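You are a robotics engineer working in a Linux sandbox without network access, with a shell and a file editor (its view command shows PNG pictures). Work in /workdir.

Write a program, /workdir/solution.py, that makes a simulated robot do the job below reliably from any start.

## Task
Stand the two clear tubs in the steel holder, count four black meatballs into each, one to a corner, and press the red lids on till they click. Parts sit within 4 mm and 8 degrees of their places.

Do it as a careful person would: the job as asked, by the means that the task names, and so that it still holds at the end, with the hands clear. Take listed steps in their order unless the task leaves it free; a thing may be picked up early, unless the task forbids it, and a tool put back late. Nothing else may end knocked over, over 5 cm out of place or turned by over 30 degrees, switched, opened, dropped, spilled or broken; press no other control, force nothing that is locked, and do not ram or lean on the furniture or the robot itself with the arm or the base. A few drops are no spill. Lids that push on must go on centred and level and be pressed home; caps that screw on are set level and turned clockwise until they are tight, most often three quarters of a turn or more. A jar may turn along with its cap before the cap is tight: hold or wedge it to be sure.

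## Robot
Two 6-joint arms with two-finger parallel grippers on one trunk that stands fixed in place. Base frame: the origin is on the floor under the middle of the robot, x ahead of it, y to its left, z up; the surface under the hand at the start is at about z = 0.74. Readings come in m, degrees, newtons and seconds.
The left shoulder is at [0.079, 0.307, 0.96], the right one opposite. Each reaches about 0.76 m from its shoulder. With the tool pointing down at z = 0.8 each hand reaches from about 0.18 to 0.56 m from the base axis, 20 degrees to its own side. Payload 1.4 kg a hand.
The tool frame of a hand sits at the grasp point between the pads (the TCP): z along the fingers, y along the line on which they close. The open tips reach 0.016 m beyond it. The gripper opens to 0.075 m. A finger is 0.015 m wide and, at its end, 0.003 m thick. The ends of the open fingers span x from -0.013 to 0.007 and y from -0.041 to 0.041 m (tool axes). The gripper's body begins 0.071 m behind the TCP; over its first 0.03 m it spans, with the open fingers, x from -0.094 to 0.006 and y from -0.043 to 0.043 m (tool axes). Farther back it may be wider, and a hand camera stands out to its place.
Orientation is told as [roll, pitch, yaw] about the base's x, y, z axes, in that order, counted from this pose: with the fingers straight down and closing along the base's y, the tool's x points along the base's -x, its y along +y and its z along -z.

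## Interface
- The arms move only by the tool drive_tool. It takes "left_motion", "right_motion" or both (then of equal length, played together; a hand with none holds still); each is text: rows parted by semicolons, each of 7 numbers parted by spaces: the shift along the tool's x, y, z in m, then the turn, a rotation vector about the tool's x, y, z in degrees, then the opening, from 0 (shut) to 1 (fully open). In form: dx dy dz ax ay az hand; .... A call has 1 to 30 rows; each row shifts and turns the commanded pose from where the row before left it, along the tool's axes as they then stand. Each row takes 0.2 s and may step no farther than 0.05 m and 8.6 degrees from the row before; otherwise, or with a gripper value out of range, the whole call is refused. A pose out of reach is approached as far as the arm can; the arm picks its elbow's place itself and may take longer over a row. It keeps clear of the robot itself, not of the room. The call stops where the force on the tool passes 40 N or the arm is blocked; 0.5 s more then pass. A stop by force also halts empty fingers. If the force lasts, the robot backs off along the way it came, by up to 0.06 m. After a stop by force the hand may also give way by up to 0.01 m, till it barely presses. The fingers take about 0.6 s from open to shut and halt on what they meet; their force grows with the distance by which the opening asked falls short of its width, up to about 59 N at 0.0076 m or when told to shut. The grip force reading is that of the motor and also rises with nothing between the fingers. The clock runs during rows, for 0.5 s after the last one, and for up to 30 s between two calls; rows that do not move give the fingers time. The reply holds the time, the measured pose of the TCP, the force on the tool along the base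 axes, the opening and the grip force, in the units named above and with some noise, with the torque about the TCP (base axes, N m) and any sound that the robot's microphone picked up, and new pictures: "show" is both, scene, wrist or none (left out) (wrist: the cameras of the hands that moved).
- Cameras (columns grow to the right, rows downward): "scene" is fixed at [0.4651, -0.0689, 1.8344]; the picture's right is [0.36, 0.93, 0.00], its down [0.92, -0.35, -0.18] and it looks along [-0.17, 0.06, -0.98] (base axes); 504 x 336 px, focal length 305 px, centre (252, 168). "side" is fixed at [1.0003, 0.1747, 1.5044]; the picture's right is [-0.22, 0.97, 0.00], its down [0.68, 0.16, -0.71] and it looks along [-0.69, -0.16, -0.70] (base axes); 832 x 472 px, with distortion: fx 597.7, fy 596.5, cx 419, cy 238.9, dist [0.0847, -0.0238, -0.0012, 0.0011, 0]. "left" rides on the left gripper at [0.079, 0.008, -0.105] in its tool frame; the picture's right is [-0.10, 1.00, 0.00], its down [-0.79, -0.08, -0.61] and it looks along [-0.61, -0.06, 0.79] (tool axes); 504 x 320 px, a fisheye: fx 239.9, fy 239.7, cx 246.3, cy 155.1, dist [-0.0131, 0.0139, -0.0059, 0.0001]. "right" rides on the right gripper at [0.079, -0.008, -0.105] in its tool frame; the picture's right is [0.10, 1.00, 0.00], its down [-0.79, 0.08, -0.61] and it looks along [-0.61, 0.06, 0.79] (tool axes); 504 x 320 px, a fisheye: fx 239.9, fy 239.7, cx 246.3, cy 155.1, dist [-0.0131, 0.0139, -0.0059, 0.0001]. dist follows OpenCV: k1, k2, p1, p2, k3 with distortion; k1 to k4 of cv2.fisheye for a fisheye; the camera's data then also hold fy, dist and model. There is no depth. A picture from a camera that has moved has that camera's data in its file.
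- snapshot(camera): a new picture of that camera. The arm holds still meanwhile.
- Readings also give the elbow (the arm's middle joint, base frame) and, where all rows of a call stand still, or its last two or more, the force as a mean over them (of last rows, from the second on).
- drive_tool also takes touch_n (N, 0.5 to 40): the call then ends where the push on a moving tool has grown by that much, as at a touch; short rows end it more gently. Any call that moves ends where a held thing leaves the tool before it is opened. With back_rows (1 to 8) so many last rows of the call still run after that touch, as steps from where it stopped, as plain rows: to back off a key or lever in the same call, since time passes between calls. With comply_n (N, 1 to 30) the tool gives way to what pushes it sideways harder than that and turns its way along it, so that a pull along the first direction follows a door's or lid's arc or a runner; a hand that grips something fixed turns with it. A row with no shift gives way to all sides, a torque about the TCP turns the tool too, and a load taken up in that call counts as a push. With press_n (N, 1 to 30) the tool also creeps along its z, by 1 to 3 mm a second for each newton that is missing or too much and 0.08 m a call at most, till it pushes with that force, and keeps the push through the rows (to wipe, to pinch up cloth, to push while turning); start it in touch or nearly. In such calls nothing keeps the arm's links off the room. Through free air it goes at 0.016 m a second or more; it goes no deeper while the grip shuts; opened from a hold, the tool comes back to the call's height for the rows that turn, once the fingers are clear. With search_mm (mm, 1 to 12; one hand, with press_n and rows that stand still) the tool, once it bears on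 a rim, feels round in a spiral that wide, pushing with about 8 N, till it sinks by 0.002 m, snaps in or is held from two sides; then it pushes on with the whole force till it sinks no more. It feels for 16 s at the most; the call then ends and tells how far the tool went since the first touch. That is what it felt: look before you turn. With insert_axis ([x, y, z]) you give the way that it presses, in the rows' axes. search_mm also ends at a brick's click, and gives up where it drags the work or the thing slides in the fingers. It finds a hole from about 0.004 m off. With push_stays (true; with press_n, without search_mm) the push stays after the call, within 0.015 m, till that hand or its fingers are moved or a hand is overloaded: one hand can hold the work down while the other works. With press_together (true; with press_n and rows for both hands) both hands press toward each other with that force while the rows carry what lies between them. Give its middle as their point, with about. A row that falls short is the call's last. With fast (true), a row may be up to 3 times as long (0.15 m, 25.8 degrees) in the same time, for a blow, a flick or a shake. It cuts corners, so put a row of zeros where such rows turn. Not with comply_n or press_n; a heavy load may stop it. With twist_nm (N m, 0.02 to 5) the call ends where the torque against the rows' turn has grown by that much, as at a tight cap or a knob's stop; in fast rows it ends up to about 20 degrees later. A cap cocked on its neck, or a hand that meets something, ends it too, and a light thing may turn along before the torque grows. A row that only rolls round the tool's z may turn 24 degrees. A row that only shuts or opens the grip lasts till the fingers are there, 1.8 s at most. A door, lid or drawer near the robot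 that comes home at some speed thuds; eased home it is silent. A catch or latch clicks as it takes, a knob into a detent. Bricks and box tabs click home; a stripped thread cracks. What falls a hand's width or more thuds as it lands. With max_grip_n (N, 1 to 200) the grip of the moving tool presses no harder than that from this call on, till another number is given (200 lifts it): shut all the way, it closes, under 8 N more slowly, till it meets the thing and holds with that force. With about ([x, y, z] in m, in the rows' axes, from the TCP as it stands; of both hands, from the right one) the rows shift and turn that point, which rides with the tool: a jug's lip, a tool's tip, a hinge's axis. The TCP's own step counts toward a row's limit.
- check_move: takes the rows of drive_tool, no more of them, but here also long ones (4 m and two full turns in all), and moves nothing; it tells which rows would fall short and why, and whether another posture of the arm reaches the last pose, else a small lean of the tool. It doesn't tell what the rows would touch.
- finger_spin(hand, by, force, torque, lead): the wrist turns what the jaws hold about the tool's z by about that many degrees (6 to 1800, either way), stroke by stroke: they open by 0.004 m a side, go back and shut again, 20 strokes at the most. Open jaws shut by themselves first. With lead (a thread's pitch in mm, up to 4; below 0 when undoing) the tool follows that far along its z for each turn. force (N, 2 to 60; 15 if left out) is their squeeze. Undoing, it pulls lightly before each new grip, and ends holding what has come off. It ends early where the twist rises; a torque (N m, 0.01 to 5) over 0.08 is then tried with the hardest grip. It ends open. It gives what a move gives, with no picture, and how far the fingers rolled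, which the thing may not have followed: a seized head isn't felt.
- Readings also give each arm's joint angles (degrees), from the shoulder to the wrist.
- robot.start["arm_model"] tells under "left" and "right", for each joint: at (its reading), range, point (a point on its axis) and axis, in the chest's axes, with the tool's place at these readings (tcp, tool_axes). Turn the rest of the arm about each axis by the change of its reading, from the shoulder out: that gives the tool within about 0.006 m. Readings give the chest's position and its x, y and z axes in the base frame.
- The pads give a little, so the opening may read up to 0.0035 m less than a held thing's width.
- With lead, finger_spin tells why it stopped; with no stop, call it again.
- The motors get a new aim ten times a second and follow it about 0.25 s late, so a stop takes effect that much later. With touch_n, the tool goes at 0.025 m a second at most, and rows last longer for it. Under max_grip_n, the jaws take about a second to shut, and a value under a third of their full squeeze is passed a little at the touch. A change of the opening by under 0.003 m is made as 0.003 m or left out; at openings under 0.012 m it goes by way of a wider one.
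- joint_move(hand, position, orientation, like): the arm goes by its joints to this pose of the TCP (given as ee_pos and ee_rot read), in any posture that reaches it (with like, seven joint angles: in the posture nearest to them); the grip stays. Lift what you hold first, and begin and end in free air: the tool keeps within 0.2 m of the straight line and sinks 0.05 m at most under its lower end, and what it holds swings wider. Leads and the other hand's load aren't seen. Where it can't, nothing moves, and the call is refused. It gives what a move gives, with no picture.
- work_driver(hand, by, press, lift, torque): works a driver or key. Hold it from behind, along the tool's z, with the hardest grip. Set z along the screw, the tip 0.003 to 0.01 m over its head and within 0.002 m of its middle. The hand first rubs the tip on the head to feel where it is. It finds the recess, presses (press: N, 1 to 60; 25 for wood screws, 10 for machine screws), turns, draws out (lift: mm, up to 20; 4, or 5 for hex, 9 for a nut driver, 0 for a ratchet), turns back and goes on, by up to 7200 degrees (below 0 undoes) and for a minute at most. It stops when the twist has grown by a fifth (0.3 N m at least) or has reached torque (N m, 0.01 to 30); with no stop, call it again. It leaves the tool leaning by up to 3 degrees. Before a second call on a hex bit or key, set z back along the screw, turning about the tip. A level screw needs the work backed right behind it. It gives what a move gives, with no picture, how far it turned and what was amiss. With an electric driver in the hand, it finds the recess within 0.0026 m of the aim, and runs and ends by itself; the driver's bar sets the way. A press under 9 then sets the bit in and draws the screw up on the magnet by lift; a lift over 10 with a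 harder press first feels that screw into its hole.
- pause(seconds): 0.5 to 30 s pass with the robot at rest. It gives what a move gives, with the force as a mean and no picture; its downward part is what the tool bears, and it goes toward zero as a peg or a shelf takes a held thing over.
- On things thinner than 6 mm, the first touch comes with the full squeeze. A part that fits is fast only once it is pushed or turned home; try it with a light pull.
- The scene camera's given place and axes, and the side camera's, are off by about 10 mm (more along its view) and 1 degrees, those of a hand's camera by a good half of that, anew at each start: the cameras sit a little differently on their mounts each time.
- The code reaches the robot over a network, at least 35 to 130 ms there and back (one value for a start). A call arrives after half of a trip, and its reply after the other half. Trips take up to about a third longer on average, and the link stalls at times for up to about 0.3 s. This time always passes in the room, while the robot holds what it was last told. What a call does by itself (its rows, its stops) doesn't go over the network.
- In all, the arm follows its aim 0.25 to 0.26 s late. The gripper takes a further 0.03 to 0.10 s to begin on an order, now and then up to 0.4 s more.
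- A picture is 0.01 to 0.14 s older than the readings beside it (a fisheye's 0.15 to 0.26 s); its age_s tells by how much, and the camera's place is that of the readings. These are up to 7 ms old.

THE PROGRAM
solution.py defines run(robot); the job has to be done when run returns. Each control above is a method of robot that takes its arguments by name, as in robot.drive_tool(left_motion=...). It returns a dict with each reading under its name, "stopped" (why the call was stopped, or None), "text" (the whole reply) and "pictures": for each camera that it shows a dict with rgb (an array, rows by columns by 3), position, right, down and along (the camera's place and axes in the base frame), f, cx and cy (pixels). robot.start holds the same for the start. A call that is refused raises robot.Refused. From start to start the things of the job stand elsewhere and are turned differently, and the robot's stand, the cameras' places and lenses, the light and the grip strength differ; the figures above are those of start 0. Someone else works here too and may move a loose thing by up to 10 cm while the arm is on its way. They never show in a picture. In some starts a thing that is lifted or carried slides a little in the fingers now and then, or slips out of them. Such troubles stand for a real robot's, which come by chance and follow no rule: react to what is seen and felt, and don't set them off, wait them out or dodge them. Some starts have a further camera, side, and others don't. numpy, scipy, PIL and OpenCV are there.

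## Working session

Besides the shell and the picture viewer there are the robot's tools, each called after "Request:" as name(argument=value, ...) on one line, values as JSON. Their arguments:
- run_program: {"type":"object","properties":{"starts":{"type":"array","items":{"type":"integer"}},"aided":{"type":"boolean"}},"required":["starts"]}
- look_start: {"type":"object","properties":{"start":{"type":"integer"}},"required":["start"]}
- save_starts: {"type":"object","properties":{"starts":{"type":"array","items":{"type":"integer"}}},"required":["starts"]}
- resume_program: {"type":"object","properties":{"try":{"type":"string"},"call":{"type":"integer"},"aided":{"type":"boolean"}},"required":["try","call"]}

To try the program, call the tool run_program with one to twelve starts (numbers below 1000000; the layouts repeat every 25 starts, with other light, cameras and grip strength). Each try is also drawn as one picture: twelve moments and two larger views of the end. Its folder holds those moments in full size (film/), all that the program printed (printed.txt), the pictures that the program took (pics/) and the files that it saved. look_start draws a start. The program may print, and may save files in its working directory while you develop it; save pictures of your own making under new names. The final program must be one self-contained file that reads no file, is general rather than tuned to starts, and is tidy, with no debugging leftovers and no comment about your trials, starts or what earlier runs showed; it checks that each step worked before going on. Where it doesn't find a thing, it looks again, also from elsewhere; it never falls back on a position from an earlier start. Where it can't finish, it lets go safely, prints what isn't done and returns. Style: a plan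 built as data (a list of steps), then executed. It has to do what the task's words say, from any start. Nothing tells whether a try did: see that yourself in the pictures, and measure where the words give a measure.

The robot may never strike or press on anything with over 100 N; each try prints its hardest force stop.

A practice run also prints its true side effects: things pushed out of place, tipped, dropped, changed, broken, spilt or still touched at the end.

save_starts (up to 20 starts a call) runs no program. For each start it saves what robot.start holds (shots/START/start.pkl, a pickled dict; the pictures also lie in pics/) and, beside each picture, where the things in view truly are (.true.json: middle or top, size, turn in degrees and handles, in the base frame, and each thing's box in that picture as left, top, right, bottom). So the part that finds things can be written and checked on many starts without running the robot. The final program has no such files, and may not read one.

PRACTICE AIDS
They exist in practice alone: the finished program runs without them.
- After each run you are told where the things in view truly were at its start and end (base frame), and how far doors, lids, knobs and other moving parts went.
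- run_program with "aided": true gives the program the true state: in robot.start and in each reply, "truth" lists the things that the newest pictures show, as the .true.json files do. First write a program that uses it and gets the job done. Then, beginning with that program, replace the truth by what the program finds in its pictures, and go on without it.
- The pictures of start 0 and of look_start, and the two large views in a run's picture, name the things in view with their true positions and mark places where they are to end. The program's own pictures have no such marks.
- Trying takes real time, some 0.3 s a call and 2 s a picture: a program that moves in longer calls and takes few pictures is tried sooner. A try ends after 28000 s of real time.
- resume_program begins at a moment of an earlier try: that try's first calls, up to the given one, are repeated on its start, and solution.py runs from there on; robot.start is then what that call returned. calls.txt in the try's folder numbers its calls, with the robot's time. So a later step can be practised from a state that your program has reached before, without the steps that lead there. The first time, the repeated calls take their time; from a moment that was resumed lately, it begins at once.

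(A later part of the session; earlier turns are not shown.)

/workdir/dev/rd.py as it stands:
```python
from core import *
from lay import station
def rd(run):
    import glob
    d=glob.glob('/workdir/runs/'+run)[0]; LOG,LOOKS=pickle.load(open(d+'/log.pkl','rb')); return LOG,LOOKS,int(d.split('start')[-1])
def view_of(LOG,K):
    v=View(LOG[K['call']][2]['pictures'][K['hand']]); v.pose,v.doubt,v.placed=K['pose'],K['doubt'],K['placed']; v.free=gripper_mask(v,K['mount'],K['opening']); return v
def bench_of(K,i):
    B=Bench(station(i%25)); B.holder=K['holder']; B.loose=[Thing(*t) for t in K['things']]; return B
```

Request:
run_program(starts=[102,103,138,204,205,209], aided=true)

```text
start 102: the program ran to its end; ended at 522 s after 220 calls; force stops 0; side effects: none; picture: runs/014_start102/film.png
truly, at the start (base frame, m): portion tub middle [0.431, 0.109, 0.767], turned -141.0 degrees; boiled meatball middle [0.569, -0.066, 0.764], turned -20.0 degrees; boiled meatball middle [0.445, -0.264, 0.763], turned -174.0 degrees; boiled meatball middle [0.495, -0.134, 0.764], turned -97.0 degrees; boiled meatball middle [0.459, -0.17, 0.764], turned -42.0 degrees; portion tub middle [0.289, 0.033, 0.767], turned 158.0 degrees; boiled meatball middle [0.623, -0.095, 0.764], turned -103.0 degrees; boiled meatball middle [0.563, -0.131, 0.764], turned 78.0 degrees; boiled meatball middle [0.528, -0.168, 0.764], turned -167.0 degrees; boiled meatball middle [0.494, -0.201, 0.764], turned -33.0 degrees; tub lid middle [0.257, -0.104, 0.762], turned -135.0 degrees; tub lid middle [0.349, -0.196, 0.762], turned -135.0 degrees; tub holder middle [0.429, -0.047, 0.759], turned -135.0 degrees; grey work board middle [0.407, -0.081, 0.753], turned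 -135.0 degrees; red t-shirt middle [0.632, 0.148, 0.784], its own corners (two of the hem, then the upper outer ends) [[0.572, 0.076, 0.743], [0.626, 0.169, 0.742], [0.667, 0.0, 0.752], [0.541, 0.141, 0.741]], the middle of its top edge [0.733, 0.203, 0.745], 12% lying open
truly, at the end (base frame, m): portion tub middle [0.402, -0.087, 0.775], turned -135.0 degrees; boiled meatball middle [0.403, -0.065, 0.773], turned -4.0 degrees; boiled meatball middle [0.47, -0.04, 0.773], turned -143.0 degrees; boiled meatball middle [0.469, 0.003, 0.773], turned -78.0 degrees; boiled meatball middle [0.424, -0.085, 0.773], turned -29.0 degrees; portion tub middle [0.47, -0.019, 0.775], turned 45.0 degrees; boiled meatball middle [0.405, -0.109, 0.773], turned -72.0 degrees; boiled meatball middle [0.381, -0.086, 0.773], turned 92.0 degrees; boiled meatball middle [0.492, -0.022, 0.773], turned -148.0 degrees; boiled meatball middle [0.451, -0.021, 0.773], turned 11.0 degrees; tub lid middle [0.402, -0.087, 0.798], turned -135.0 degrees; tub lid middle [0.47, -0.019, 0.798], turned -135.0 degrees
stand tub 2 in the holder: the tub caught on the holder
stand tub 2 in the holder: the tub caught on the holder
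put ball 2 into tub 1: the ball is not where it was seen

start 103: the program ran to its end; ended at 897 s after 493 calls; force stops 0; side effects: none; picture: runs/014_start103/film.png
truly, at the start (base frame, m): portion tub middle [0.411, -0.043, 0.767], turned -124.0 degrees; boiled meatball middle [0.569, -0.208, 0.764], turned -20.0 degrees; boiled meatball middle [0.582, -0.088, 0.751], turned -64.0 degrees; boiled meatball middle [0.495, -0.276, 0.764], turned -97.0 degrees; boiled meatball middle [0.459, -0.311, 0.764], turned -42.0 degrees; portion tub middle [0.317, -0.109, 0.767], turned 47.0 degrees; boiled meatball middle [0.285, -0.315, 0.763], turned 41.0 degrees; boiled meatball middle [0.525, -0.044, 0.753], turned -37.0 degrees; boiled meatball middle [0.415, -0.425, 0.763], turned -49.0 degrees; boiled meatball middle [0.493, -0.343, 0.764], turned -33.0 degrees; tub lid middle [0.257, -0.245, 0.762], turned -135.0 degrees; tub lid middle [0.358, -0.35, 0.762], turned -129.0 degrees; grey work board middle [0.407, -0.223, 0.753], turned -135.0 degrees; tub holder middle [0.429, -0.189, 0.759], turned -135.0 degrees; red t-shirt middle [0.632, 0.006, 0.784], its own corners (two of the hem, then the upper outer ends) [[0.572, -0.066, 0.744], [0.626, 0.027, 0.742], [0.667, -0.142, 0.752], [0.541, 0.0, 0.741]], the middle of its top edge [0.733, 0.062, 0.745], 12% lying open
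truly, at the end (base frame, m): portion tub middle [0.471, -0.161, 0.775], turned -135.0 degrees; boiled meatball middle [0.381, -0.231, 0.773], turned -21.0 degrees; boiled meatball middle [0.405, -0.25, 0.771], turned -81.0 degrees; boiled meatball middle [0.489, -0.162, 0.773], turned -97.0 degrees; boiled meatball middle [0.469, -0.183, 0.773], turned -31.0 degrees; portion tub middle [0.404, -0.229, 0.775], turned 45.0 degrees; boiled meatball middle [0.426, -0.229, 0.773], turned 56.0 degrees; boiled meatball middle [0.404, -0.21, 0.773], turned -47.0 degrees; boiled meatball middle [0.471, -0.142, 0.773], turned -3.0 degrees; boiled meatball middle [0.451, -0.161, 0.773], turned -3.0 degrees; tub lid middle [0.471, -0.161, 0.798], turned -135.0 degrees; tub lid middle [0.247, -0.154, 0.762], turned -105.0 degrees; grey work board middle [0.407, -0.223, 0.753], turned -135.0 degrees
stand tub 2 in the holder: the tub caught on the holder
press the lid onto tub 2: the lid did not click
press the lid onto tub 2: the lid did not click
press the lid onto tub 2: the hand does not settle on its place
press the lid onto tub 2: the hand does not settle on its place
press the lid onto tub 2: the hand does not settle on its place
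press the lid onto tub 2: the hand does not settle on its place
press the lid onto tub 2: the hand does not settle on its place
press the lid onto tub 2: the hand does not settle on its place
press the lid onto tub 2: the hand does not settle on its place
press the lid onto tub 2: the hand does not settle on its place
not done: press the lid onto tub 2

start 138: the program ran to its end; ended at 582 s after 238 calls; force stops 0; side effects: none; picture: runs/014_start138/film.png
truly, at the start (base frame, m): portion tub middle [0.491, 0.117, 0.767], turned -135.0 degrees; boiled meatball middle [0.662, -0.119, 0.764], turned -7.0 degrees; boiled meatball middle [0.595, 0.108, 0.763], turned -16.0 degrees; boiled meatball middle [0.484, -0.142, 0.763], turned -46.0 degrees; boiled meatball middle [0.645, 0.109, 0.753], turned -144.0 degrees; portion tub middle [0.427, 0.032, 0.767], turned 32.0 degrees; boiled meatball middle [0.431, -0.104, 0.763], turned -129.0 degrees; boiled meatball middle [0.605, -0.073, 0.764], turned 124.0 degrees; boiled meatball middle [0.574, -0.139, 0.764], turned 1.0 degrees; boiled meatball middle [0.575, 0.172, 0.752], turned 96.0 degrees; tub lid middle [0.363, -0.069, 0.762], turned -135.0 degrees; tub lid middle [0.521, -0.221, 0.762], turned 1.0 degrees; tub holder middle [0.535, -0.012, 0.759], turned -135.0 degrees; grey work board middle [0.513, -0.046, 0.753], turned -135.0 degrees
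truly, at the end (base frame, m): portion tub middle [0.576, 0.016, 0.775], turned -135.0 degrees; boiled meatball middle [0.506, -0.074, 0.773], turned 2.0 degrees; boiled meatball middle [0.579, -0.005, 0.773], turned 9.0 degrees; boiled meatball middle [0.555, 0.015, 0.773], turned -60.0 degrees; boiled meatball middle [0.488, -0.054, 0.771], turned -163.0 degrees; portion tub middle [0.507, -0.051, 0.775], turned 45.0 degrees; boiled meatball middle [0.576, 0.036, 0.773], turned -126.0 degrees; boiled meatball middle [0.504, -0.029, 0.773], turned 103.0 degrees; boiled meatball middle [0.598, 0.015, 0.773], turned 3.0 degrees; boiled meatball middle [0.531, -0.052, 0.772], turned 66.0 degrees; tub lid middle [0.507, -0.051, 0.798], turned -45.0 degrees; tub lid middle [0.576, 0.016, 0.798], turned 45.0 degrees
stand tub 1 in the holder: the tub caught on the holder
put ball 3 into tub 2: the left arm fell short

start 204: the program ran to its end; ended at 434 s after 186 calls; force stops 0; side effects: none; picture: runs/014_start204/film.png
truly, at the start (base frame, m): portion tub middle [0.39, 0.074, 0.767], turned -40.0 degrees; boiled meatball middle [0.64, -0.214, 0.753], turned 113.0 degrees; boiled meatball middle [0.399, -0.358, 0.763], turned -130.0 degrees; boiled meatball middle [0.588, -0.154, 0.764], turned 27.0 degrees; boiled meatball middle [0.459, -0.24, 0.764], turned -42.0 degrees; portion tub middle [0.305, -0.05, 0.767], turned -76.0 degrees; boiled meatball middle [0.413, 0.0, 0.763], turned -79.0 degrees; boiled meatball middle [0.45, -0.309, 0.763], turned -8.0 degrees; boiled meatball middle [0.542, -0.025, 0.753], turned -34.0 degrees; boiled meatball middle [0.493, -0.272, 0.764], turned -33.0 degrees; tub lid middle [0.257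, -0.175, 0.762], turned -135.0 degrees; tub lid middle [0.333, -0.282, 0.762], turned 172.0 degrees; grey work board middle [0.407, -0.152, 0.753], turned -135.0 degrees; tub holder middle [0.429, -0.118, 0.759], turned -135.0 degrees; red t-shirt middle [0.632, 0.077, 0.784], its own corners (two of the hem, then the upper outer ends) [[0.572, 0.005, 0.743], [0.626, 0.098, 0.742], [0.667, -0.071, 0.752], [0.541, 0.071, 0.741]], the middle of its top edge [0.733, 0.133, 0.745], 12% lying open
truly, at the end (base frame, m): portion tub middle [0.401, -0.159, 0.775], turned -135.0 degrees; boiled meatball middle [0.401, -0.181, 0.773], turned 128.0 degrees; boiled meatball middle [0.469, -0.07, 0.773], turned -87.0 degrees; boiled meatball middle [0.422, -0.159, 0.773], turned 27.0 degrees; boiled meatball middle [0.47, -0.114, 0.773], turned -37.0 degrees; portion tub middle [0.47, -0.09, 0.775], turned -45.0 degrees; boiled meatball middle [0.447, -0.09, 0.773], turned -91.0 degrees; boiled meatball middle [0.379, -0.159, 0.773], turned 22.0 degrees; boiled meatball middle [0.4, -0.136, 0.773], turned -36.0 degrees; boiled meatball middle [0.49, -0.091, 0.773], turned -36.0 degrees; tub lid middle [0.401, -0.159, 0.798], turned -134.0 degrees; tub lid middle [0.47, -0.09, 0.798], turned -134.0 degrees

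start 205: the program ran to its end; ended at 568 s after 241 calls; force stops 0; side effects: none; picture: runs/014_start205/film.png
truly, at the start (base frame, m): portion tub middle [0.394, 0.037, 0.767], turned -89.0 degrees; boiled meatball middle [0.534, 0.021, 0.751], turned 67.0 degrees; boiled meatball middle [0.531, -0.174, 0.764], turned 6.0 degrees; boiled meatball middle [0.477, -0.206, 0.764], turned 112.0 degrees; boiled meatball middle [0.417, -0.299, 0.763], turned -3.0 degrees; portion tub middle [0.308, -0.067, 0.767], turned -135.0 degrees; boiled meatball middle [0.599, -0.165, 0.764], turned 158.0 degrees; boiled meatball middle [0.563, -0.202, 0.764], turned 78.0 degrees; boiled meatball middle [0.686, -0.146, 0.753], turned -99.0 degrees; boiled meatball middle [0.384, -0.353, 0.763], turned 68.0 degrees; tub lid middle [0.257, -0.175, 0.762], turned -135.0 degrees; tub lid middle [0.349, -0.267, 0.762], turned -135.0 degrees; tub holder middle [0.429, -0.118, 0.759], turned -135.0 degrees; grey work board middle [0.407, -0.152, 0.753], turned -135.0 degrees; red t-shirt middle [0.632, 0.077, 0.784], its own corners (two of the hem, then the upper outer ends) [[0.572, 0.005, 0.743], [0.626, 0.098, 0.742], [0.667, -0.071, 0.752], [0.541, 0.071, 0.741]], the middle of its top edge [0.733, 0.133, 0.745], 12% lying open
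truly, at the end (base frame, m): portion tub middle [0.403, -0.157, 0.775], turned -135.0 degrees; boiled meatball middle [0.402, -0.139, 0.771], turned 55.0 degrees; boiled meatball middle [0.449, -0.091, 0.773], turned 20.0 degrees; boiled meatball middle [0.495, -0.091, 0.773], turned 96.0 degrees; boiled meatball middle [0.472, -0.069, 0.773], turned 26.0 degrees; portion tub middle [0.47, -0.09, 0.775], turned -135.0 degrees; boiled meatball middle [0.382, -0.157, 0.773], turned 175.0 degrees; boiled meatball middle [0.427, -0.16, 0.773], turned 74.0 degrees; boiled meatball middle [0.405, -0.178, 0.773], turned -100.0 degrees; boiled meatball middle [0.472, -0.113, 0.773], turned 97.0 degrees; tub lid middle [0.403, -0.157, 0.798], turned -135.0 degrees; tub lid middle [0.47, -0.09, 0.798], turned -135.0 degrees
stand tub 2 in the holder: the tub is not where it was seen
put ball 3 into tub 2: the right arm fell short
put ball 3 into tub 2: the hand does not settle on its place

start 209: the program ran to its end; ended at 500 s after 207 calls; force stops 0; side effects: none; picture: runs/014_start209/film.png
truly, at the start (base frame, m): portion tub middle [0.385, 0.081, 0.767], turned -135.0 degrees; boiled meatball middle [0.42, 0.188, 0.753], turned -50.0 degrees; boiled meatball middle [0.579, 0.038, 0.753], turned -82.0 degrees; boiled meatball middle [0.446, 0.115, 0.763], turned 31.0 degrees; boiled meatball middle [0.396, -0.293, 0.763], turned 70.0 degrees; portion tub middle [0.334, 0.011, 0.767], turned 142.0 degrees; boiled meatball middle [0.599, -0.094, 0.764], turned 158.0 degrees; boiled meatball middle [0.318, -0.139, 0.763], turned -66.0 degrees; boiled meatball middle [0.518, -0.092, 0.764], turned 144.0 degrees; boiled meatball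 middle [0.494, -0.201, 0.764], turned -33.0 degrees; tub lid middle [0.257, -0.104, 0.762], turned -135.0 degrees; tub lid middle [0.377, -0.206, 0.762], turned 127.0 degrees; grey work board middle [0.407, -0.081, 0.753], turned -135.0 degrees; tub holder middle [0.429, -0.047, 0.759], turned -135.0 degrees
truly, at the end (base frame, m): portion tub middle [0.47, -0.019, 0.775], turned -135.0 degrees; boiled meatball middle [0.4, -0.065, 0.773], turned -81.0 degrees; boiled meatball middle [0.405, -0.109, 0.773], turned -116.0 degrees; boiled meatball middle [0.383, -0.087, 0.773], turned 18.0 degrees; boiled meatball middle [0.448, -0.02, 0.773], turned 116.0 degrees; portion tub middle [0.402, -0.087, 0.775], turned 135.0 degrees; boiled meatball middle [0.425, -0.086, 0.773], turned 171.0 degrees; boiled meatball middle [0.469, 0.0, 0.773], turned -65.0 degrees; boiled meatball middle [0.472, -0.041, 0.773], turned 145.0 degrees; boiled meatball middle [0.494, -0.019, 0.773], turned -78.0 degrees; tub lid middle [0.47, -0.019, 0.798], turned -135.0 degrees; tub lid middle [0.402, -0.087, 0.798], turned 136.0 degrees
put ball 4 into tub 2: the ball is not where it was seen
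```

```bash
cd /workdir; ls runs/014_start102; for r in runs/014*; do echo == $r; grep -E "hooked|see_tub|PRINT" $r/notes.txt | cut -c1-90 | head -14 | tr '\n' ';'; echo; grep inspect $r/notes.txt | awk 'NR==6 || NR==10' | cut -c1-220; done
```

```text
calls.txt
film
film.png
log.pkl
notes.txt
pics
printed.txt
solution.py
== runs/014_start102
[24] hooked [-0.5 -0.3  1.1];[29] see_tub True [np.float64(0.59), np.float64(0.59)];[43] hooked [-4.9  3.1  5.7];[49] PRINT stand tub 2 in the holder: the tub caught on the holder;[61] hooked [0.4 1.1 7.7];[67] PRINT stand tub 2 in the holder: the tub caught on the holder;[79] hooked [2.2 1.4 1.7];[84] see_tub True [np.float64(0.6), np.float64(0.7)];[101] PRINT put ball 2 into tub 1: the ball is not where it was seen;[201] hooked [-2.4  1.9 -3.4];[215] hooked [-1.1  2.4 -3.6];
[138] inspect err [-0.7 -0.3 -0.6] yaw 1.0 tilt 0.0/0 {0: [3.3, 3.2], 1: [-0.6, 3.5], 2: [0.7, 1.6], 3: [-0.1, -0.7]} [[16, 14, 15], [-14, -16, 15], [-13, 18, 15], [16, -12, 15]]
[189] inspect err [-0.9 -0.3 -0.6] yaw 0.0 tilt 0.0/0 {0: [-0.0, -1.0], 1: [-1.0, 0.3], 2: [-0.4, 1.4], 3: [-1.1, 2.4]} [[-16, -15, 15], [-16, 14, 15], [14, 18, 15], [14, -16, 15]]
== runs/014_start103
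[26] hooked [-2.9 -0.6  0.7];[31] see_tub True [np.float64(0.57), np.float64(0.61)];[44] hooked [-4.6  0.1  7.3];[50] PRINT stand tub 2 in the holder: the tub caught on the holder;[61] hooked [0.2 2.3 1.5];[66] see_tub True [np.float64(0.68), np.float64(0.58)];[186] hooked [-2.6  1.1 -4.3];[200] hooked [-0.5 -2.1  2.8];[206] PRINT press the lid onto tub 2: the lid did not click;[217] hooked [1.3 0.5 8.9];[223] PRINT press the lid onto tub 2: the lid did not click;[256] PRINT press the lid onto tub 2: the hand does not settle on its place;[289] PRINT press the lid onto tub 2: the hand does not settle on its place;[322] PRINT press the lid onto tub 2: the hand does not settle on its place;
[115] inspect err [-0.4 -0.  -0.6] yaw 0.0 tilt 0.0/0 {0: [4.1, -0.3], 1: [-1.7, 1.5], 2: [1.4, 3.0], 3: [1.0, -0.2]} [[-12, 13, 15], [17, 16, 15], [-13, -12, 15], [15, -15, 15]]
[174] inspect err [ 0.1 -0.7 -0.6] yaw 0.0 tilt 0.0/0 {0: [-0.3, 0.4], 1: [0.8, 1.9], 2: [0.7, 2.5], 3: [-1.9, 0.7]} [[16, -14, 15], [13, 16, 13], [-16, 16, 15], [-14, -13, 15]]
== runs/014_start138
[27] hooked [-3.8  2.9 10.1];[33] PRINT stand tub 1 in the holder: the tub caught on the holder;[50] hooked [-1.9 -1.4  1.2];[55] see_tub True [np.float64(0.68), np.float64(0.67)];[67] hooked [ 1.1 -0.2  1.3];[72] see_tub True [np.float64(0.57), np.float64(0.74)];[164] PRINT put ball 3 into tub 2: the left arm fell short;[213] hooked [-0.6  0.9 -2.6];[232] hooked [-1.5 -2.1 -3.6];
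[133] inspect err [ 0.4  0.9 -0.6] yaw 0.0 tilt 0.0/0 {0: [-0.2, -3.5], 1: [-3.1, 1.1], 2: [0.2, 0.9], 3: [-4.9, -0.5]} [[12, 15, 15], [14, -16, 15], [-15, -16, 15], [-16, 15, 15]]
[169] inspect err [ 1.   0.2 -0.6] yaw 0.0 tilt 0.0/0 {0: [-0.5, 1.2], 1: [-0.8, 3.4]} [[15, -11, 13], [-17, 18, 14]]
== runs/014_start204
[26] hooked [-1.3 -1.2  0.1];[31] see_tub True [np.float64(0.66), np.float64(0.6)];[43] hooked [-1.1  2.   0.7];[48] see_tub True [np.float64(0.64), np.float64(0.64)];[166] hooked [-1.3  0.2 -3.6];[180] hooked [-0.6  1.  -3.8];
[101] inspect err [ 0.5  0.9 -0.6] yaw 0.0 tilt 0.0/0 {0: [0.6, -1.5], 1: [-0.2, -0.6], 2: [0.6, 0.4], 3: [0.3, -3.8]} [[-15, -16, 15], [17, 11, 16], [16, -17, 15], [-14, 14, 15]]
[153] inspect err [ 0.3 -0.5 -0.6] yaw 0.0 tilt 0.0/0 {0: [2.6, -1.1], 1: [-0.4, 0.3], 2: [0.7, -0.1], 3: [2.1, -0.7]} [[17, 16, 15], [-14, 15, 15], [15, -15, 15], [-17, -16, 15]]
== runs/014_start205
[27] hooked [-0.  -1.1  0.8];[32] see_tub False [np.float64(0.57), np.float64(0.6)];[33] see_tub True [np.float64(0.57), np.float64(0.6), np.float64(0.7)];[34] PRINT stand tub 2 in the holder: the tub is not where it was seen;[51] hooked [1.1 0.3 0.8];[56] see_tub True [np.float64(0.53), np.float64(0.6)];[135] PRINT put ball 3 into tub 2: the right arm fell short;[180] PRINT put ball 3 into tub 2: the hand does not settle on its place;[215] hooked [-2.3  0.7 -4.2];[236] hooked [-0.8  0.5 -3.2];
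[104] inspect err [-0.9  0.9 -0.6] yaw 0.0 tilt 0.0/0 {0: [-0.5, 0.4], 1: [-0.5, -0.2], 2: [0.2, 0.9], 3: [-0.2, 0.1]} [[17, -16, 15], [-15, 17, 15], [-14, -14, 15], [16, 18, 15]]
[140] inspect err [-1.1 -0.5 -0.6] yaw 0.0 tilt 0.0/0 {0: [0.1, 3.4], 1: [-0.4, 0.4]} [[15, -16, 15], [-16, 20, 15]]
== runs/014_start209
[27] hooked [ 0.6 -1.8  1.1];[32] see_tub True [np.float64(0.64), np.float64(0.72)];[51] hooked [0.4 1.1 1.8];[56] see_tub True [np.float64(0.57), np.float64(0.53)];[155] PRINT put ball 4 into tub 2: the ball is not where it was seen;[185] hooked [-2.7  2.3 -3.1];[202] hooked [-1.   0.6 -2.7];
[103] inspect err [-0.7  1.1 -0.6] yaw 0.0 tilt 0.0/0 {0: [-2.1, -0.4], 1: [0.2, -1.0], 2: [2.2, -0.5], 3: [-1.6, -0.6]} [[18, -17, 15], [-13, -16, 15], [15, 16, 15], [-17, 15, 15]]
[168] inspect err [ 0.6 -0.3 -0.6] yaw 0.0 tilt 0.0/0 {0: [-0.8, 0.3], 1: [-2.4, 1.6], 2: [2.2, -1.3], 3: [-2.1, 2.2]} [[-15, -17, 15], [13, 18, 15], [13, -13, 15], [-18, 16, 15]]
```

```bash
cd /workdir; p(){ awk -v a=$2 -v b=$3 -F'[][]' '$2>=a && $2<=b' runs/$1/notes.txt | grep -vE "shown|fingers" | cut -c1-190; }; p 014_start102 31 43; p 014_start102 55 61; cat dev/tr.py | cut -c1-200; cd dev; python tr.py 014_start102 38 43; python tr.py 014_start102 57 61
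```

```text
[31]   glide [-1.6  0.   2.9 -0.1  0.4 -0. ] F [ 1.7 -0.3  0.7]
[31] look r 0.77/82 local [-0.8  0.8 -0.5  0.1  0.3 -0. ] 
[31]   trim 0 True [-0.7  0.2  2.8  0.4  0.5  0.1]
[32]   glide [ 1.5  0.1 -3.5  0.  -0.1 -0.1] F [0.  0.1 2.2]
[35]   trim 3 False [-0.8  0.1  2.1 -0.   0.2 -0.2]
[36] look r 0.75/81 local [-0.1  1.3 -0.9 -0.1  0.4  0.1] held err [-5.8 -0.5 -2.7] yaw -2.5 tilt 0.7/0 in [ 0.7  0.8 32.9]
[37]   glide [-0.4 -0.5  1.1  0.   0.3  0. ] F [ 0.6 -0.1 -1.9]
[38]   travel 1 [60, 9, 80] [-0.   0.4 -0.1 -0.1 -0.3  0.1]
[38] look r 0.76/185 local [0.7 1.8 1.4 0.1 0.  0.2] held err [-3.4 -1.1 -2.7] yaw -3.0 tilt 4.9/5 in [ 1.   0.9 32.8]
[39]   glide [ 0.1  0.4 -1.5  0.2 -0.2  0.1] F [-0.2  0.9  1.9]
[39] look r 0.77/178 local [-0.   2.   1.2 -0.   0.   0. ] held err [-3.  -0.1 -3.2] yaw -2.4 tilt 4.9/5 in [ 1.1  0.6 32.7]
[39]   trim 0 True [-0.4 -0.5 -1.5 -0.1 -0.   0.3]
[40]   glide [ 0.5 -0.2 -0.  -0.  -0.3  0.2] F [0.  0.6 1. ]
[41]   glide [-3.5  1.   1.2  0.1  0.3  0.1] F [ 2.3 -1.2  0.5]
[42]   glide [ 0.7 -0.6 -2.7 -0.1 -0.2  0.3] F [-3.   1.3 -1.5]
[43]   glide [ 4.  -2.2 -7.1 -0.5 -0.7  0.3] F [ 0.1 -0.3  8.1]
[43] hooked [-4.9  3.1  5.7]
[43] look r 0.75/171 local [ 0.1  2.   1.1 -0.5 -0.3  0.1] held err [-3.7 -0.5 -3.3] yaw -2.4 tilt 1.3/2 in [ 0.9  0.4 32.5]
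[55]   glide [-1.  -1.   1.8  0.   0.3 -0. ] F [-0.4  0.1 -0.8]
[56]   travel 1 [49, 6, 77] [-0.  -0.1 -0.   0.1  0.2  0.2]
[56] look r 0.81/200 local [-1.5 -0.1  0.1 -0.1  0.  -0.3] held err [1.8 1.  9.2] yaw -0.5 tilt 5.0/9 in [-5.2  1.1 31. ]
[57]   glide [ 0.1 -0.1 -0.3 -0.1 -0.   0.2] F [-0.4 -1.5  1.1]
[57] look r 0.81/197 local [-1.8  0.4 -0.2 -0.2 -0.2 -0.2] held err [ 1.5 -0.   8.4] yaw 0.1 tilt 4.7/8 in [-5.2  1.1 31. ]
[57]   trim 0 True [ 0.7 -0.6 -0.1 -0.3 -0.1  0. ]
[58]   glide [ 0.9 -0.7 -4.4 -0.3 -0.3 -0.1] F [0.2 0.2 4.6]
[59]   glide [-1.8  2.2 -4.5  0.2  0.3 -0.1] F [ 3.7 -2.3  3.1]
[60]   glide [-2.9  1.9 -6.2  0.3  0.7  0.2] F [-1.3 -0.7  2.2]
[61]   glide [-0.7 -0.4 -9.1 -0.5  0.3  0.2] F [ 0.4 -2.1  7.7]
[61] hooked [0.4 1.1 7.7]
[61] look r 0.77/175 local [-0.6  0.6 -0.2 -0.1 -0.  -0.1] held err [ 1.3 -1.2  7. ] yaw -0.2 tilt 0.5/0 in [-5.2  1.1 31. ]
from rd import *
import sys
np.set_printoptions(precision=1,suppress=True,linewidth=220)
LOG,LOOKS,s=rd(sys.argv[1]); a,b=int(sys.argv[2]),int(sys.argv[3]); hand=sys.argv[4] if len(sys.argv)>4 else 'right'; kinds=(sys.argv[5] if len(sys.argv)>5 else 'portion,lid,holder').split(',')
F=station(s%25); Fi=inverse(F)
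for i in range(a,b+1):
    n,k,r=LOG[i]; ee=apply(Fi,r[hand+'_ee_pos'])
    T=[(t['name'][-3:],(apply(Fi,t['centre'])*1e3).round(1).tolist(),round(wrap(t.get('yaw',0)+135,90)),t.get('tilt')) for t in r.get('truth') or [] if any(w in t['name'] for w in kinds) and np.linalg
    print(i,'t%.1f'%r['clock'],'ee',ee*1e3,'F',Fi[:3,:3]@r[hand+'_wrist_force'],'w%.1f'%(r[hand+'_gripper_width']*1e3),'el%d'%r[hand+'_joint angles'][3],r.get('heard') or '',*T)
38 t99.2 ee [51.5  2.7 86.4] F [-0.4 -0.3  1.5] w65.4 el103  ('tub', [53.1, 8.8, 72.0], 3, 5) ('der', [0.1, -0.4, 9.0], 0, 0)
39 t101.3 ee [51.4 -1.8 61.9] F [-0.2  0.9  1.9] w65.4 el106  ('tub', [53.8, 6.7, 48.0], 2, 5) ('der', [0.1, -0.4, 9.0], 0, 0)
40 t103.5 ee [50.4 -1.9 52.9] F [0.  0.6 1. ] w65.4 el107  ('tub', [53.1, 7.4, 39.0], 3, 5) ('der', [0.1, -0.4, 9.0], 0, 0)
41 t105.0 ee [50.9  4.9 51.1] F [ 2.3 -1.2  0.5] w65.4 el105  ('tub', [52.4, 11.0, 37.0], 3, 6) ('der', [0.1, -0.4, 9.0], 0, 0)
42 t106.6 ee [45.2  4.2 51.9] F [-3.   1.3 -1.5] w65.4 el111  ('tub', [47.4, 13.1, 35.0], 2, 0) ('der', [0.1, -0.4, 9.0], 0, 0)
43 t108.6 ee [44.8  3.1 47.5] F [ 0.1 -0.3  8.1] w65.4 el111  ('tub', [46.7, 12.4, 34.0], 2, 2) ('der', [0.1, -0.4, 9.0], 0, 0)
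57 t142.7 ee [42.4 -4.1 56.9] F [-0.4 -1.5  1.1] w65.2 el97  ('tub', [48.2, 6.7, 35.0], 0, 8) ('der', [0.1, -0.4, 9.0], 0, 0)
58 t144.6 ee [42.1 -5.1 53.3] F [0.2 0.2 4.6] w65.2 el98  ('tub', [48.2, 5.3, 32.0], 0, 9) ('der', [0.1, -0.4, 9.0], 0, 0)
59 t146.2 ee [40.5 -1.5 53.2] F [ 3.7 -2.3  3.1] w65.2 el96  ('tub', [45.3, 8.1, 32.0], 1, 9) ('der', [0.1, -0.4, 9.0], 0, 0)
60 t148.0 ee [40.7 -4.  52. ] F [-1.3 -0.7  2.2] w65.2 el101  ('tub', [46.0, 8.8, 28.0], 0, 5) ('der', [0.1, -0.4, 9.0], 0, 0)
61 t150.2 ee [41.6 -4.3 45.7] F [ 0.4 -2.1  7.7] w65.2 el102  ('tub', [46.7, 9.5, 25.0], 0, 0) ('der', [0.1, -0.4, 9.0], 0, 0)
```

```bash
cd /workdir; p(){ awk -v a=$2 -v b=$3 -F'[][]' '$2>=a && $2<=b' runs/$1/notes.txt | grep -E "$4" | cut -c1-170; }; p 014_start102 29 32 "shown|grasp|stock"; echo; p 014_start103 31 44 "held|shown|grasp"; echo;  p 014_start138 12 27 "held|shown|grasp"; echo; p 014_start103 193 260 "held|PRINT|grasp|hooked|push|press"; for r in runs/014*; do grep -E "shown \[.*tub [0-9]" $r/notes.txt | sed -E "s/.*'tub ([0-9.]+) err ([^']*)'.*/\1 \2/" | tr '\n' ';'; echo; done
```

```text
[29] grasp right tub [-113, -109, 0] cost 6.1 open 75 lean 19 yaw -96
[30]   shown ['tub 1.72 err [-1.2 -0.7  0.6] yaw -0.4 tilt 0.7/0']
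[30] grasp right tub [-113, -110, 1] cost 5.9 open 75 lean 19 yaw -96
[31]   shown ['tub 1.70 err [-1.1 -0.5  0.8] yaw -0.3 tilt 0.4/0']

[31] grasp right tub [22, -137, 2] cost 2.6 open 75 lean 0 yaw -88
[32]   shown ['tub 1.60 err [ 0.3 -1.8  0.5] yaw 0.3 tilt 0.4/0']
[32] grasp right tub [23, -138, 1] cost 1.9 open 75 lean 0 yaw -87
[33]   shown ['tub 1.60 err [ 0.5 -1.6  0.1] yaw -0.3 tilt 0.9/0']
[37] look r 0.82/144 local [-0.6  0.2 -0.5 -0.6 -0.4 -0. ] held err [ 0.5 -1.4  0.2] yaw -0.6 tilt 1.5/0 in [-0.8 -0.7 29.5]
[39] look r 0.77/171 local [-2.   0.8 -0.   0.1 -0.2 -0.1] held err [1.4 0.3 0.8] yaw -0.3 tilt 4.7/5 in [-0.9 -0.6 29.7]
[40] look r 0.74/165 local [-0.8  0.4  0.4 -0.3 -0.2 -0.2] held err [0.  0.5 1.7] yaw -0.3 tilt 5.3/6 in [-1.  -0.5 29.7]
[44] look r 0.70/143 local [-2.1  0.1  0.6 -0.2 -0.4 -0. ] held err [0.9 0.  0.9] yaw -0.4 tilt 0.9/8 in [-1.  -0.5 29.7]

[13] grasp right tub [-59, -122, 0] cost 10.0 open 75 lean 35 yaw -90
[14]   shown ['tub 1.71 err [-0.1 -1.1  0.2] yaw 0.4 tilt 0.7/0', 'ball[-160, -101]', 'ball[-166, -6]', 'ball[-126, -41]']
[14] grasp right tub [-60, -124, 0] cost 8.6 open 75 lean 35 yaw -89
[15]   shown ['tub 1.66 err [-0.6 -0.9 -0.1] yaw -0.0 tilt 0.5/0']
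[19] look r 0.81/119 local [ 0.  -0.1 -0.3  0.1  0.2 -0.2] held err [-1.4 -2.  -0.4] yaw 0.2 tilt 0.7/0 in [11.   0.1 27.6]
[21] look r 0.79/149 local [ 0.   1.4  0.3 -0.1  0.2  0.2] held err [-1.2 -0.1 -0.2] yaw 0.6 tilt 4.5/4 in [10.6  0.2 27.6]
[22] look r 0.74/176 local [0.3 0.2 0.5 0.2 0.1 0.2] held err [-1.5  0.3  0.2] yaw 0.9 tilt 5.3/4 in [10.5  0.2 27.6]
[27] look r 0.73/183 local [-0.6  0.8  1.3  0.1 -0.2  0.1] held err [-1.   0.3 -0.2] yaw 1.1 tilt 0.7/1 in [10.5  0.2 27.5]

[194] look r 0.72/98 local [ 1.2  0.5 -0.4  0.1 -0.   0. ] held err [-2.1  0.2  1.4] yaw 0.1 tilt 0.7/0 in [-2.  -0.1 26.7]
[196] look r 0.74/97 local [-0.4  0.1 -0.1 -0.1  0.1  0.1] held err [-1.6 -0.7  2.9] yaw 0.6 tilt 5.9/6 in [-1.9 -0.  26.4]
[197] look r 0.72/104 local [-0.8 -0.1  0.2 -0.1 -0.   0. ] held err [-1.4 -0.8  2. ] yaw 0.0 tilt 6.1/6 in [-2.  -0.2 26.7]
[200] hooked [-0.5 -2.1  2.8]
[201]   push [ -0.  -0. -12.] miss [-1.9  5.  -6.4  0.6  0.9 -0. ] F [-2.5 -0.1 22.3]
[202]   push [ -0.  -0. -22.] miss [-3.8  6.4 -4.8  0.8  1.2 -0. ] F [-0.6 -1.1 30.1]
[204]   press 29 None F [ 0.4 -1.6  4.7]
[206] PRINT press the lid onto tub 2: the lid did not click
[207] look r 0.78/98 local [ 0.4  1.4  0.1 -0.2  0.  -0.1] held err [0.8 0.8 2. ] yaw 0.0 tilt 5.7/5 in [ 1.  -0.2 26.3]
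[208] look r 0.78/100 local [ 0.1  0.4  0.1 -0.   0.1  0. ] held err [ 2.9 -0.6  6.7] yaw 0.6 tilt 8.0/5 in [ 3.2  0.9 21.6]
[213] look r 0.79/106 local [-0.5  0.5  0.2 -0.1  0.1 -0. ] held err [ 2.6 -0.8  7.2] yaw 0.1 tilt 7.2/4 in [ 3.2  0.9 21.8]
[217] hooked [1.3 0.5 8.9]
[218]   push [ -0.  -0. -12.] miss [  1.6  -2.  -10.4  -0.7  -0.9  -0.2] F [-0.1  1.2 21. ]
[219]   push [ -0.  -0. -22.] miss [-1.2 -0.7 -5.8 -0.2 -0.1 -0.2] F [ 0.7  1.7 29.4]
[221]   press 29 None F [0.4 0.1 5.2]
[223] PRINT press the lid onto tub 2: the lid did not click
[224] look r 0.80/104 local [-0.1  1.  -0.1 -0.1 -0.  -0.1] held err [ 1.3 -0.   2.9] yaw -0.6 tilt 6.9/7 in [ 2.2  0.5 25.6]
[225] look r 0.78/104 local [-0.6  0.4  0.1 -0.1  0.1 -0. ] held err [ 3.5 -0.8  7.1] yaw -0.2 tilt 9.0/7 in [ 4.6  1.6 21. ]
[233] look r 0.76/104 local [-0.6  0.8  0.6 -0.1  0.1 -0. ] held err [ 5.  -1.2 12.6] yaw 0.4 tilt 6.2/5 in [ 5.6  2.6 15.5]
[241] look r 0.77/105 local [-0.5  0.   0.2 -0.1  0.1 -0. ] held err [ 6.2 -2.3 16.9] yaw 0.8 tilt 5.1/4 in [ 6.9  3.6 11.4]
[249] look r 0.81/103 local [-1.5 -0.   0.4  0.2 -0.1 -0. ] held err [ 6.5 -2.7 17.5] yaw 0.7 tilt 6.2/4 in [ 7.3  4.1 10.2]
[256] PRINT press the lid onto tub 2: the hand does not settle on its place
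[257] look r 0.81/103 local [-1.5 -0.4 -1.6  0.1 -0.  -0.1] held err [ 8.5 -4.4 17.7] yaw 0.8 tilt 4.3/3 in [7.3 4.2 8.8]
[258] look r 0.74/110 local [-1.9 -0.4  0.4  0.1 -0.1 -0.1] held err [ 8.1 -4.  24.8] yaw 0.8 tilt 5.3/4 in [9.  5.4 3.8]
1.69 [-0.2 -1.7  0. ] yaw -0.1 tilt 1.1/0;1.66 [ 0.  -1.6  0.3] yaw -0.3 tilt 1.0/0;1.72 [-1.2 -0.7  0.6] yaw -0.4 tilt 0.7/0;1.70 [-1.1 -0.5  0.8] yaw -0.3 tilt 0.4/0;1.64 [ 0.3 -1.3 -0.2] yaw -0.0 tilt 0.9/0;1.66 [-1.  -0.8  1.4] yaw -0.1 tilt 1.1/0;1.64 [-0.6 -1.2  0.2] yaw -0.3 tilt 1.0/0;1.66 [-0.3 -1.3  0.5] yaw -0.1 tilt 0.8/0;
1.59 [-1.  -1.   1.4] yaw 0.1 tilt 0.7/0;1.62 [-0.8 -0.4  0.5] yaw -0.3 tilt 1.5/0;1.60 [ 0.3 -1.8  0.5] yaw 0.3 tilt 0.4/0;1.60 [ 0.5 -1.6  0.1] yaw -0.3 tilt 0.9/0;1.62 [ 0.3 -1.3 -0.1] yaw 1.1 tilt 0.5/0;1.58 [ 0.4 -1.4  0.4] yaw 0.5 tilt 0.5/0;
1.71 [-0.1 -1.1  0.2] yaw 0.4 tilt 0.7/0;1.66 [-0.6 -0.9 -0.1] yaw -0.0 tilt 0.5/0;1.69 [-1.3 -2.3  0.7] yaw 0.3 tilt 1.5/0;1.72 [ 0.6 -1.5  0.8] yaw 0.4 tilt 0.6/0;1.64 [ 0.3 -0.6  0.5] yaw 0.2 tilt 1.7/0;1.64 [ 0.1 -0.6  0.8] yaw 0.5 tilt 1.7/0;
1.70 [ 0.8 -1.8  0.5] yaw 0.5 tilt 0.4/0;1.70 [ 1.  -1.6  0.5] yaw 0.5 tilt 0.4/0;1.75 [ 0.3 -2.2 -0.1] yaw 0.2 tilt 0.0/0;1.75 [ 0.5 -2.1 -0.1] yaw 0.0 tilt 0.2/0;
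1.59 [ 0.8 -1.   0.8] yaw 1.1 tilt 0.6/0;1.61 [ 0.2 -0.5  1.1] yaw -0.0 tilt 1.3/0;1.55 [ 0.6 -0.7  0.4] yaw 0.6 tilt 0.5/0;1.57 [ 0.4 -0.6  0.2] yaw -0.2 tilt 0.7/0;
1.62 [-0.8  0.1  1.7] yaw -0.3 tilt 1.5/0;1.66 [-1.  -0.4  0.3] yaw 0.1 tilt 2.1/0;1.63 [ 1.1 -1.5  0.4] yaw 0.4 tilt 1.3/0;1.60 [ 0.4 -1.6  0.7] yaw 0.4 tilt 0.8/0;
```

```bash
cd /workdir/dev; python tr.py 014_start102 31 36 right portion; python tr.py 014_start103 197 202 right portion,lid; python tr.py 014_start103 40 44 right portion; python tr.py 014_start138 22 27 right portion; cat show.py | cut -c1-200; python show.py 014_start103 197,208,241,258 1
```

```text
31 t86.6 ee [-114.3 -120.9   58.6] F [ 1.7 -0.3  0.7] w75.0 el49  ('tub', [-111.7, -109.2, 17.0], -6, 0)
32 t88.9 ee [-116.4 -122.    40.9] F [0.  0.1 2.2] w75.0 el51  ('tub', [-111.7, -109.2, 17.0], -6, 0)
33 t89.9 ee [-114.6 -122.    35.4] F [-1.3 -0.4  0.5] w75.0 el53  ('tub', [-111.7, -109.2, 17.0], -6, 0)
34 t91.0 ee [-114.3 -121.8   35.7] F [2.9 0.1 0.6] w75.0 el53  ('tub', [-111.7, -109.2, 17.0], -6, 0)
35 t92.0 ee [-114.2 -122.1   35.7] F [3.5 0.1 0. ] w75.0 el53  ('tub', [-111.7, -109.2, 17.0], -6, 0)
36 t93.6 ee [-114.1 -121.8   40.8] F [ 5.7 -0.1 -0.1] w65.4 el51  ('tub', [-113.1, -107.8, 22.0], -6, 0)
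197 t450.4 ee [55.4  3.2 72.8] F [ 0.4 -0.5  1.4] w20.8 el104  ('tub', [47.9, 9.2, 25.0], 0, 0) ('lid', [54.2, 4.3, 61.0], 0, 6)
198 t452.8 ee [56.2  2.6 65.9] F [-0.8  1.2  5.5] w20.8 el105  ('tub', [47.1, 8.5, 25.0], 0, 0) ('lid', [54.9, 3.6, 54.0], 0, 6)
199 t454.6 ee [54.9  5.1 67. ] F [ 2.5 -2.5  1.9] w20.8 el102  ('tub', [47.1, 8.5, 25.0], 0, 0) ('lid', [53.5, 3.6, 54.0], 0, 4)
200 t456.8 ee [50.6  8.3 68.4] F [ 3.5 -3.4  4. ] w20.8 el94  ('tub', [47.1, 10.0, 25.0], 0, 1) ('lid', [49.3, 6.4, 55.0], 0, 1)
201 t458.6 ee [51.5  7.2 67.1] F [-2.5 -0.1 22.3] w20.8 el94  ('tub', [47.9, 9.2, 25.0], 0, 0) ('lid', [50.0, 5.7, 54.0], 0, 0)
202 t460.4 ee [53.3  5.8 65.6] F [-0.6 -1.1 30.1] w20.8 el94  ('tub', [47.9, 9.2, 25.0], 0, 0) ('lid', [50.0, 5.7, 54.0], 0, 0)
40 t95.6 ee [47.4 10.4 52.9] F [-0.1  1.9  2.4] w65.3 el102  ('tub', [45.0, 10.7, 43.0], 0, 6)
41 t97.7 ee [48.5 10.6 45. ] F [-0.5 -0.6  0.9] w65.3 el103  ('tub', [45.7, 10.0, 35.0], 1, 6)
42 t99.3 ee [52.2  3.9 43.4] F [-2.   2.8 -0.6] w65.3 el106  ('tub', [50.0, 5.7, 33.0], 1, 6)
43 t100.8 ee [49.6  7.6 44.5] F [ 1.7 -2.5  2.3] w65.3 el99  ('tub', [46.4, 6.4, 33.0], 1, 2)
44 t102.8 ee [48.1  9.3 41.5] F [ 3.7 -3.5  5.5] w65.3 el98  ('tub', [45.0, 7.8, 31.0], 1, 8)
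22 t64.2 ee [-50.3  -4.5  60.1] F [ 3.6  0.1 -0.5] w65.5 el60  ('tub', [-48.4, 3.4, 42.0], -1, 4)
23 t65.8 ee [-51.4  -1.   60.7] F [ 3.1 -1.   0.9] w65.5 el60  ('tub', [-49.8, 6.2, 43.0], -1, 4)
24 t67.5 ee [-50.1   0.4  54.9] F [-1.   0.1  1.2] w65.5 el61  ('tub', [-49.8, 4.8, 38.0], -1, 4)
25 t69.4 ee [-46.1   6.3  56. ] F [-5.6  1.1 -1.1] w65.5 el63  ('tub', [-44.9, 9.8, 36.0], 0, 4)
26 t71.0 ee [-48.4   3.9  52.7] F [ 5.2 -1.   0.4] w65.5 el57  ('tub', [-47.0, 11.9, 35.0], 0, 1)
27 t73.0 ee [-50.6   3.2  52.1] F [ 2.6 -0.6  3.1] w65.5 el56  ('tub', [-48.4, 11.9, 35.0], -1, 1)
import sys,pickle,numpy as np,cv2
run=sys.argv[1]; calls=sys.argv[2].split(','); sc=float(sys.argv[3]) if len(sys.argv)>3 else 1.5
crop=eval(sys.argv[4]) if len(sys.argv)>4 else None
LOG,LOOKS=pickle.load(open(f'/workdir/runs/{run}/log.pkl','rb'))
ims=[]
for c in calls:
    for n,p in LOG[int(c)][2].get('pictures',{}).items():
        im=np.array(p['rgb'])[:,:,::-1]
        im=cv2.resize(im,(504,320)) if im.shape[0]!=320 else im
        if crop: im=im[crop[1]:crop[3],crop[0]:crop[2]]
        im=cv2.resize(im,None,fx=sc,fy=sc,interpolation=cv2.INTER_CUBIC); cv2.putText(im,c,(5,20),0,.7,(0,255,0),2); ims.append(im)
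w=max(1,min(len(ims),int(1550/ims[0].shape[1])))
while len(ims)%w: ims.append(ims[0]*0)
cv2.imwrite('/tmp/show.png',np.vstack([np.hstack(ims[i:i+w]) for i in range(0,len(ims),w)]))
```

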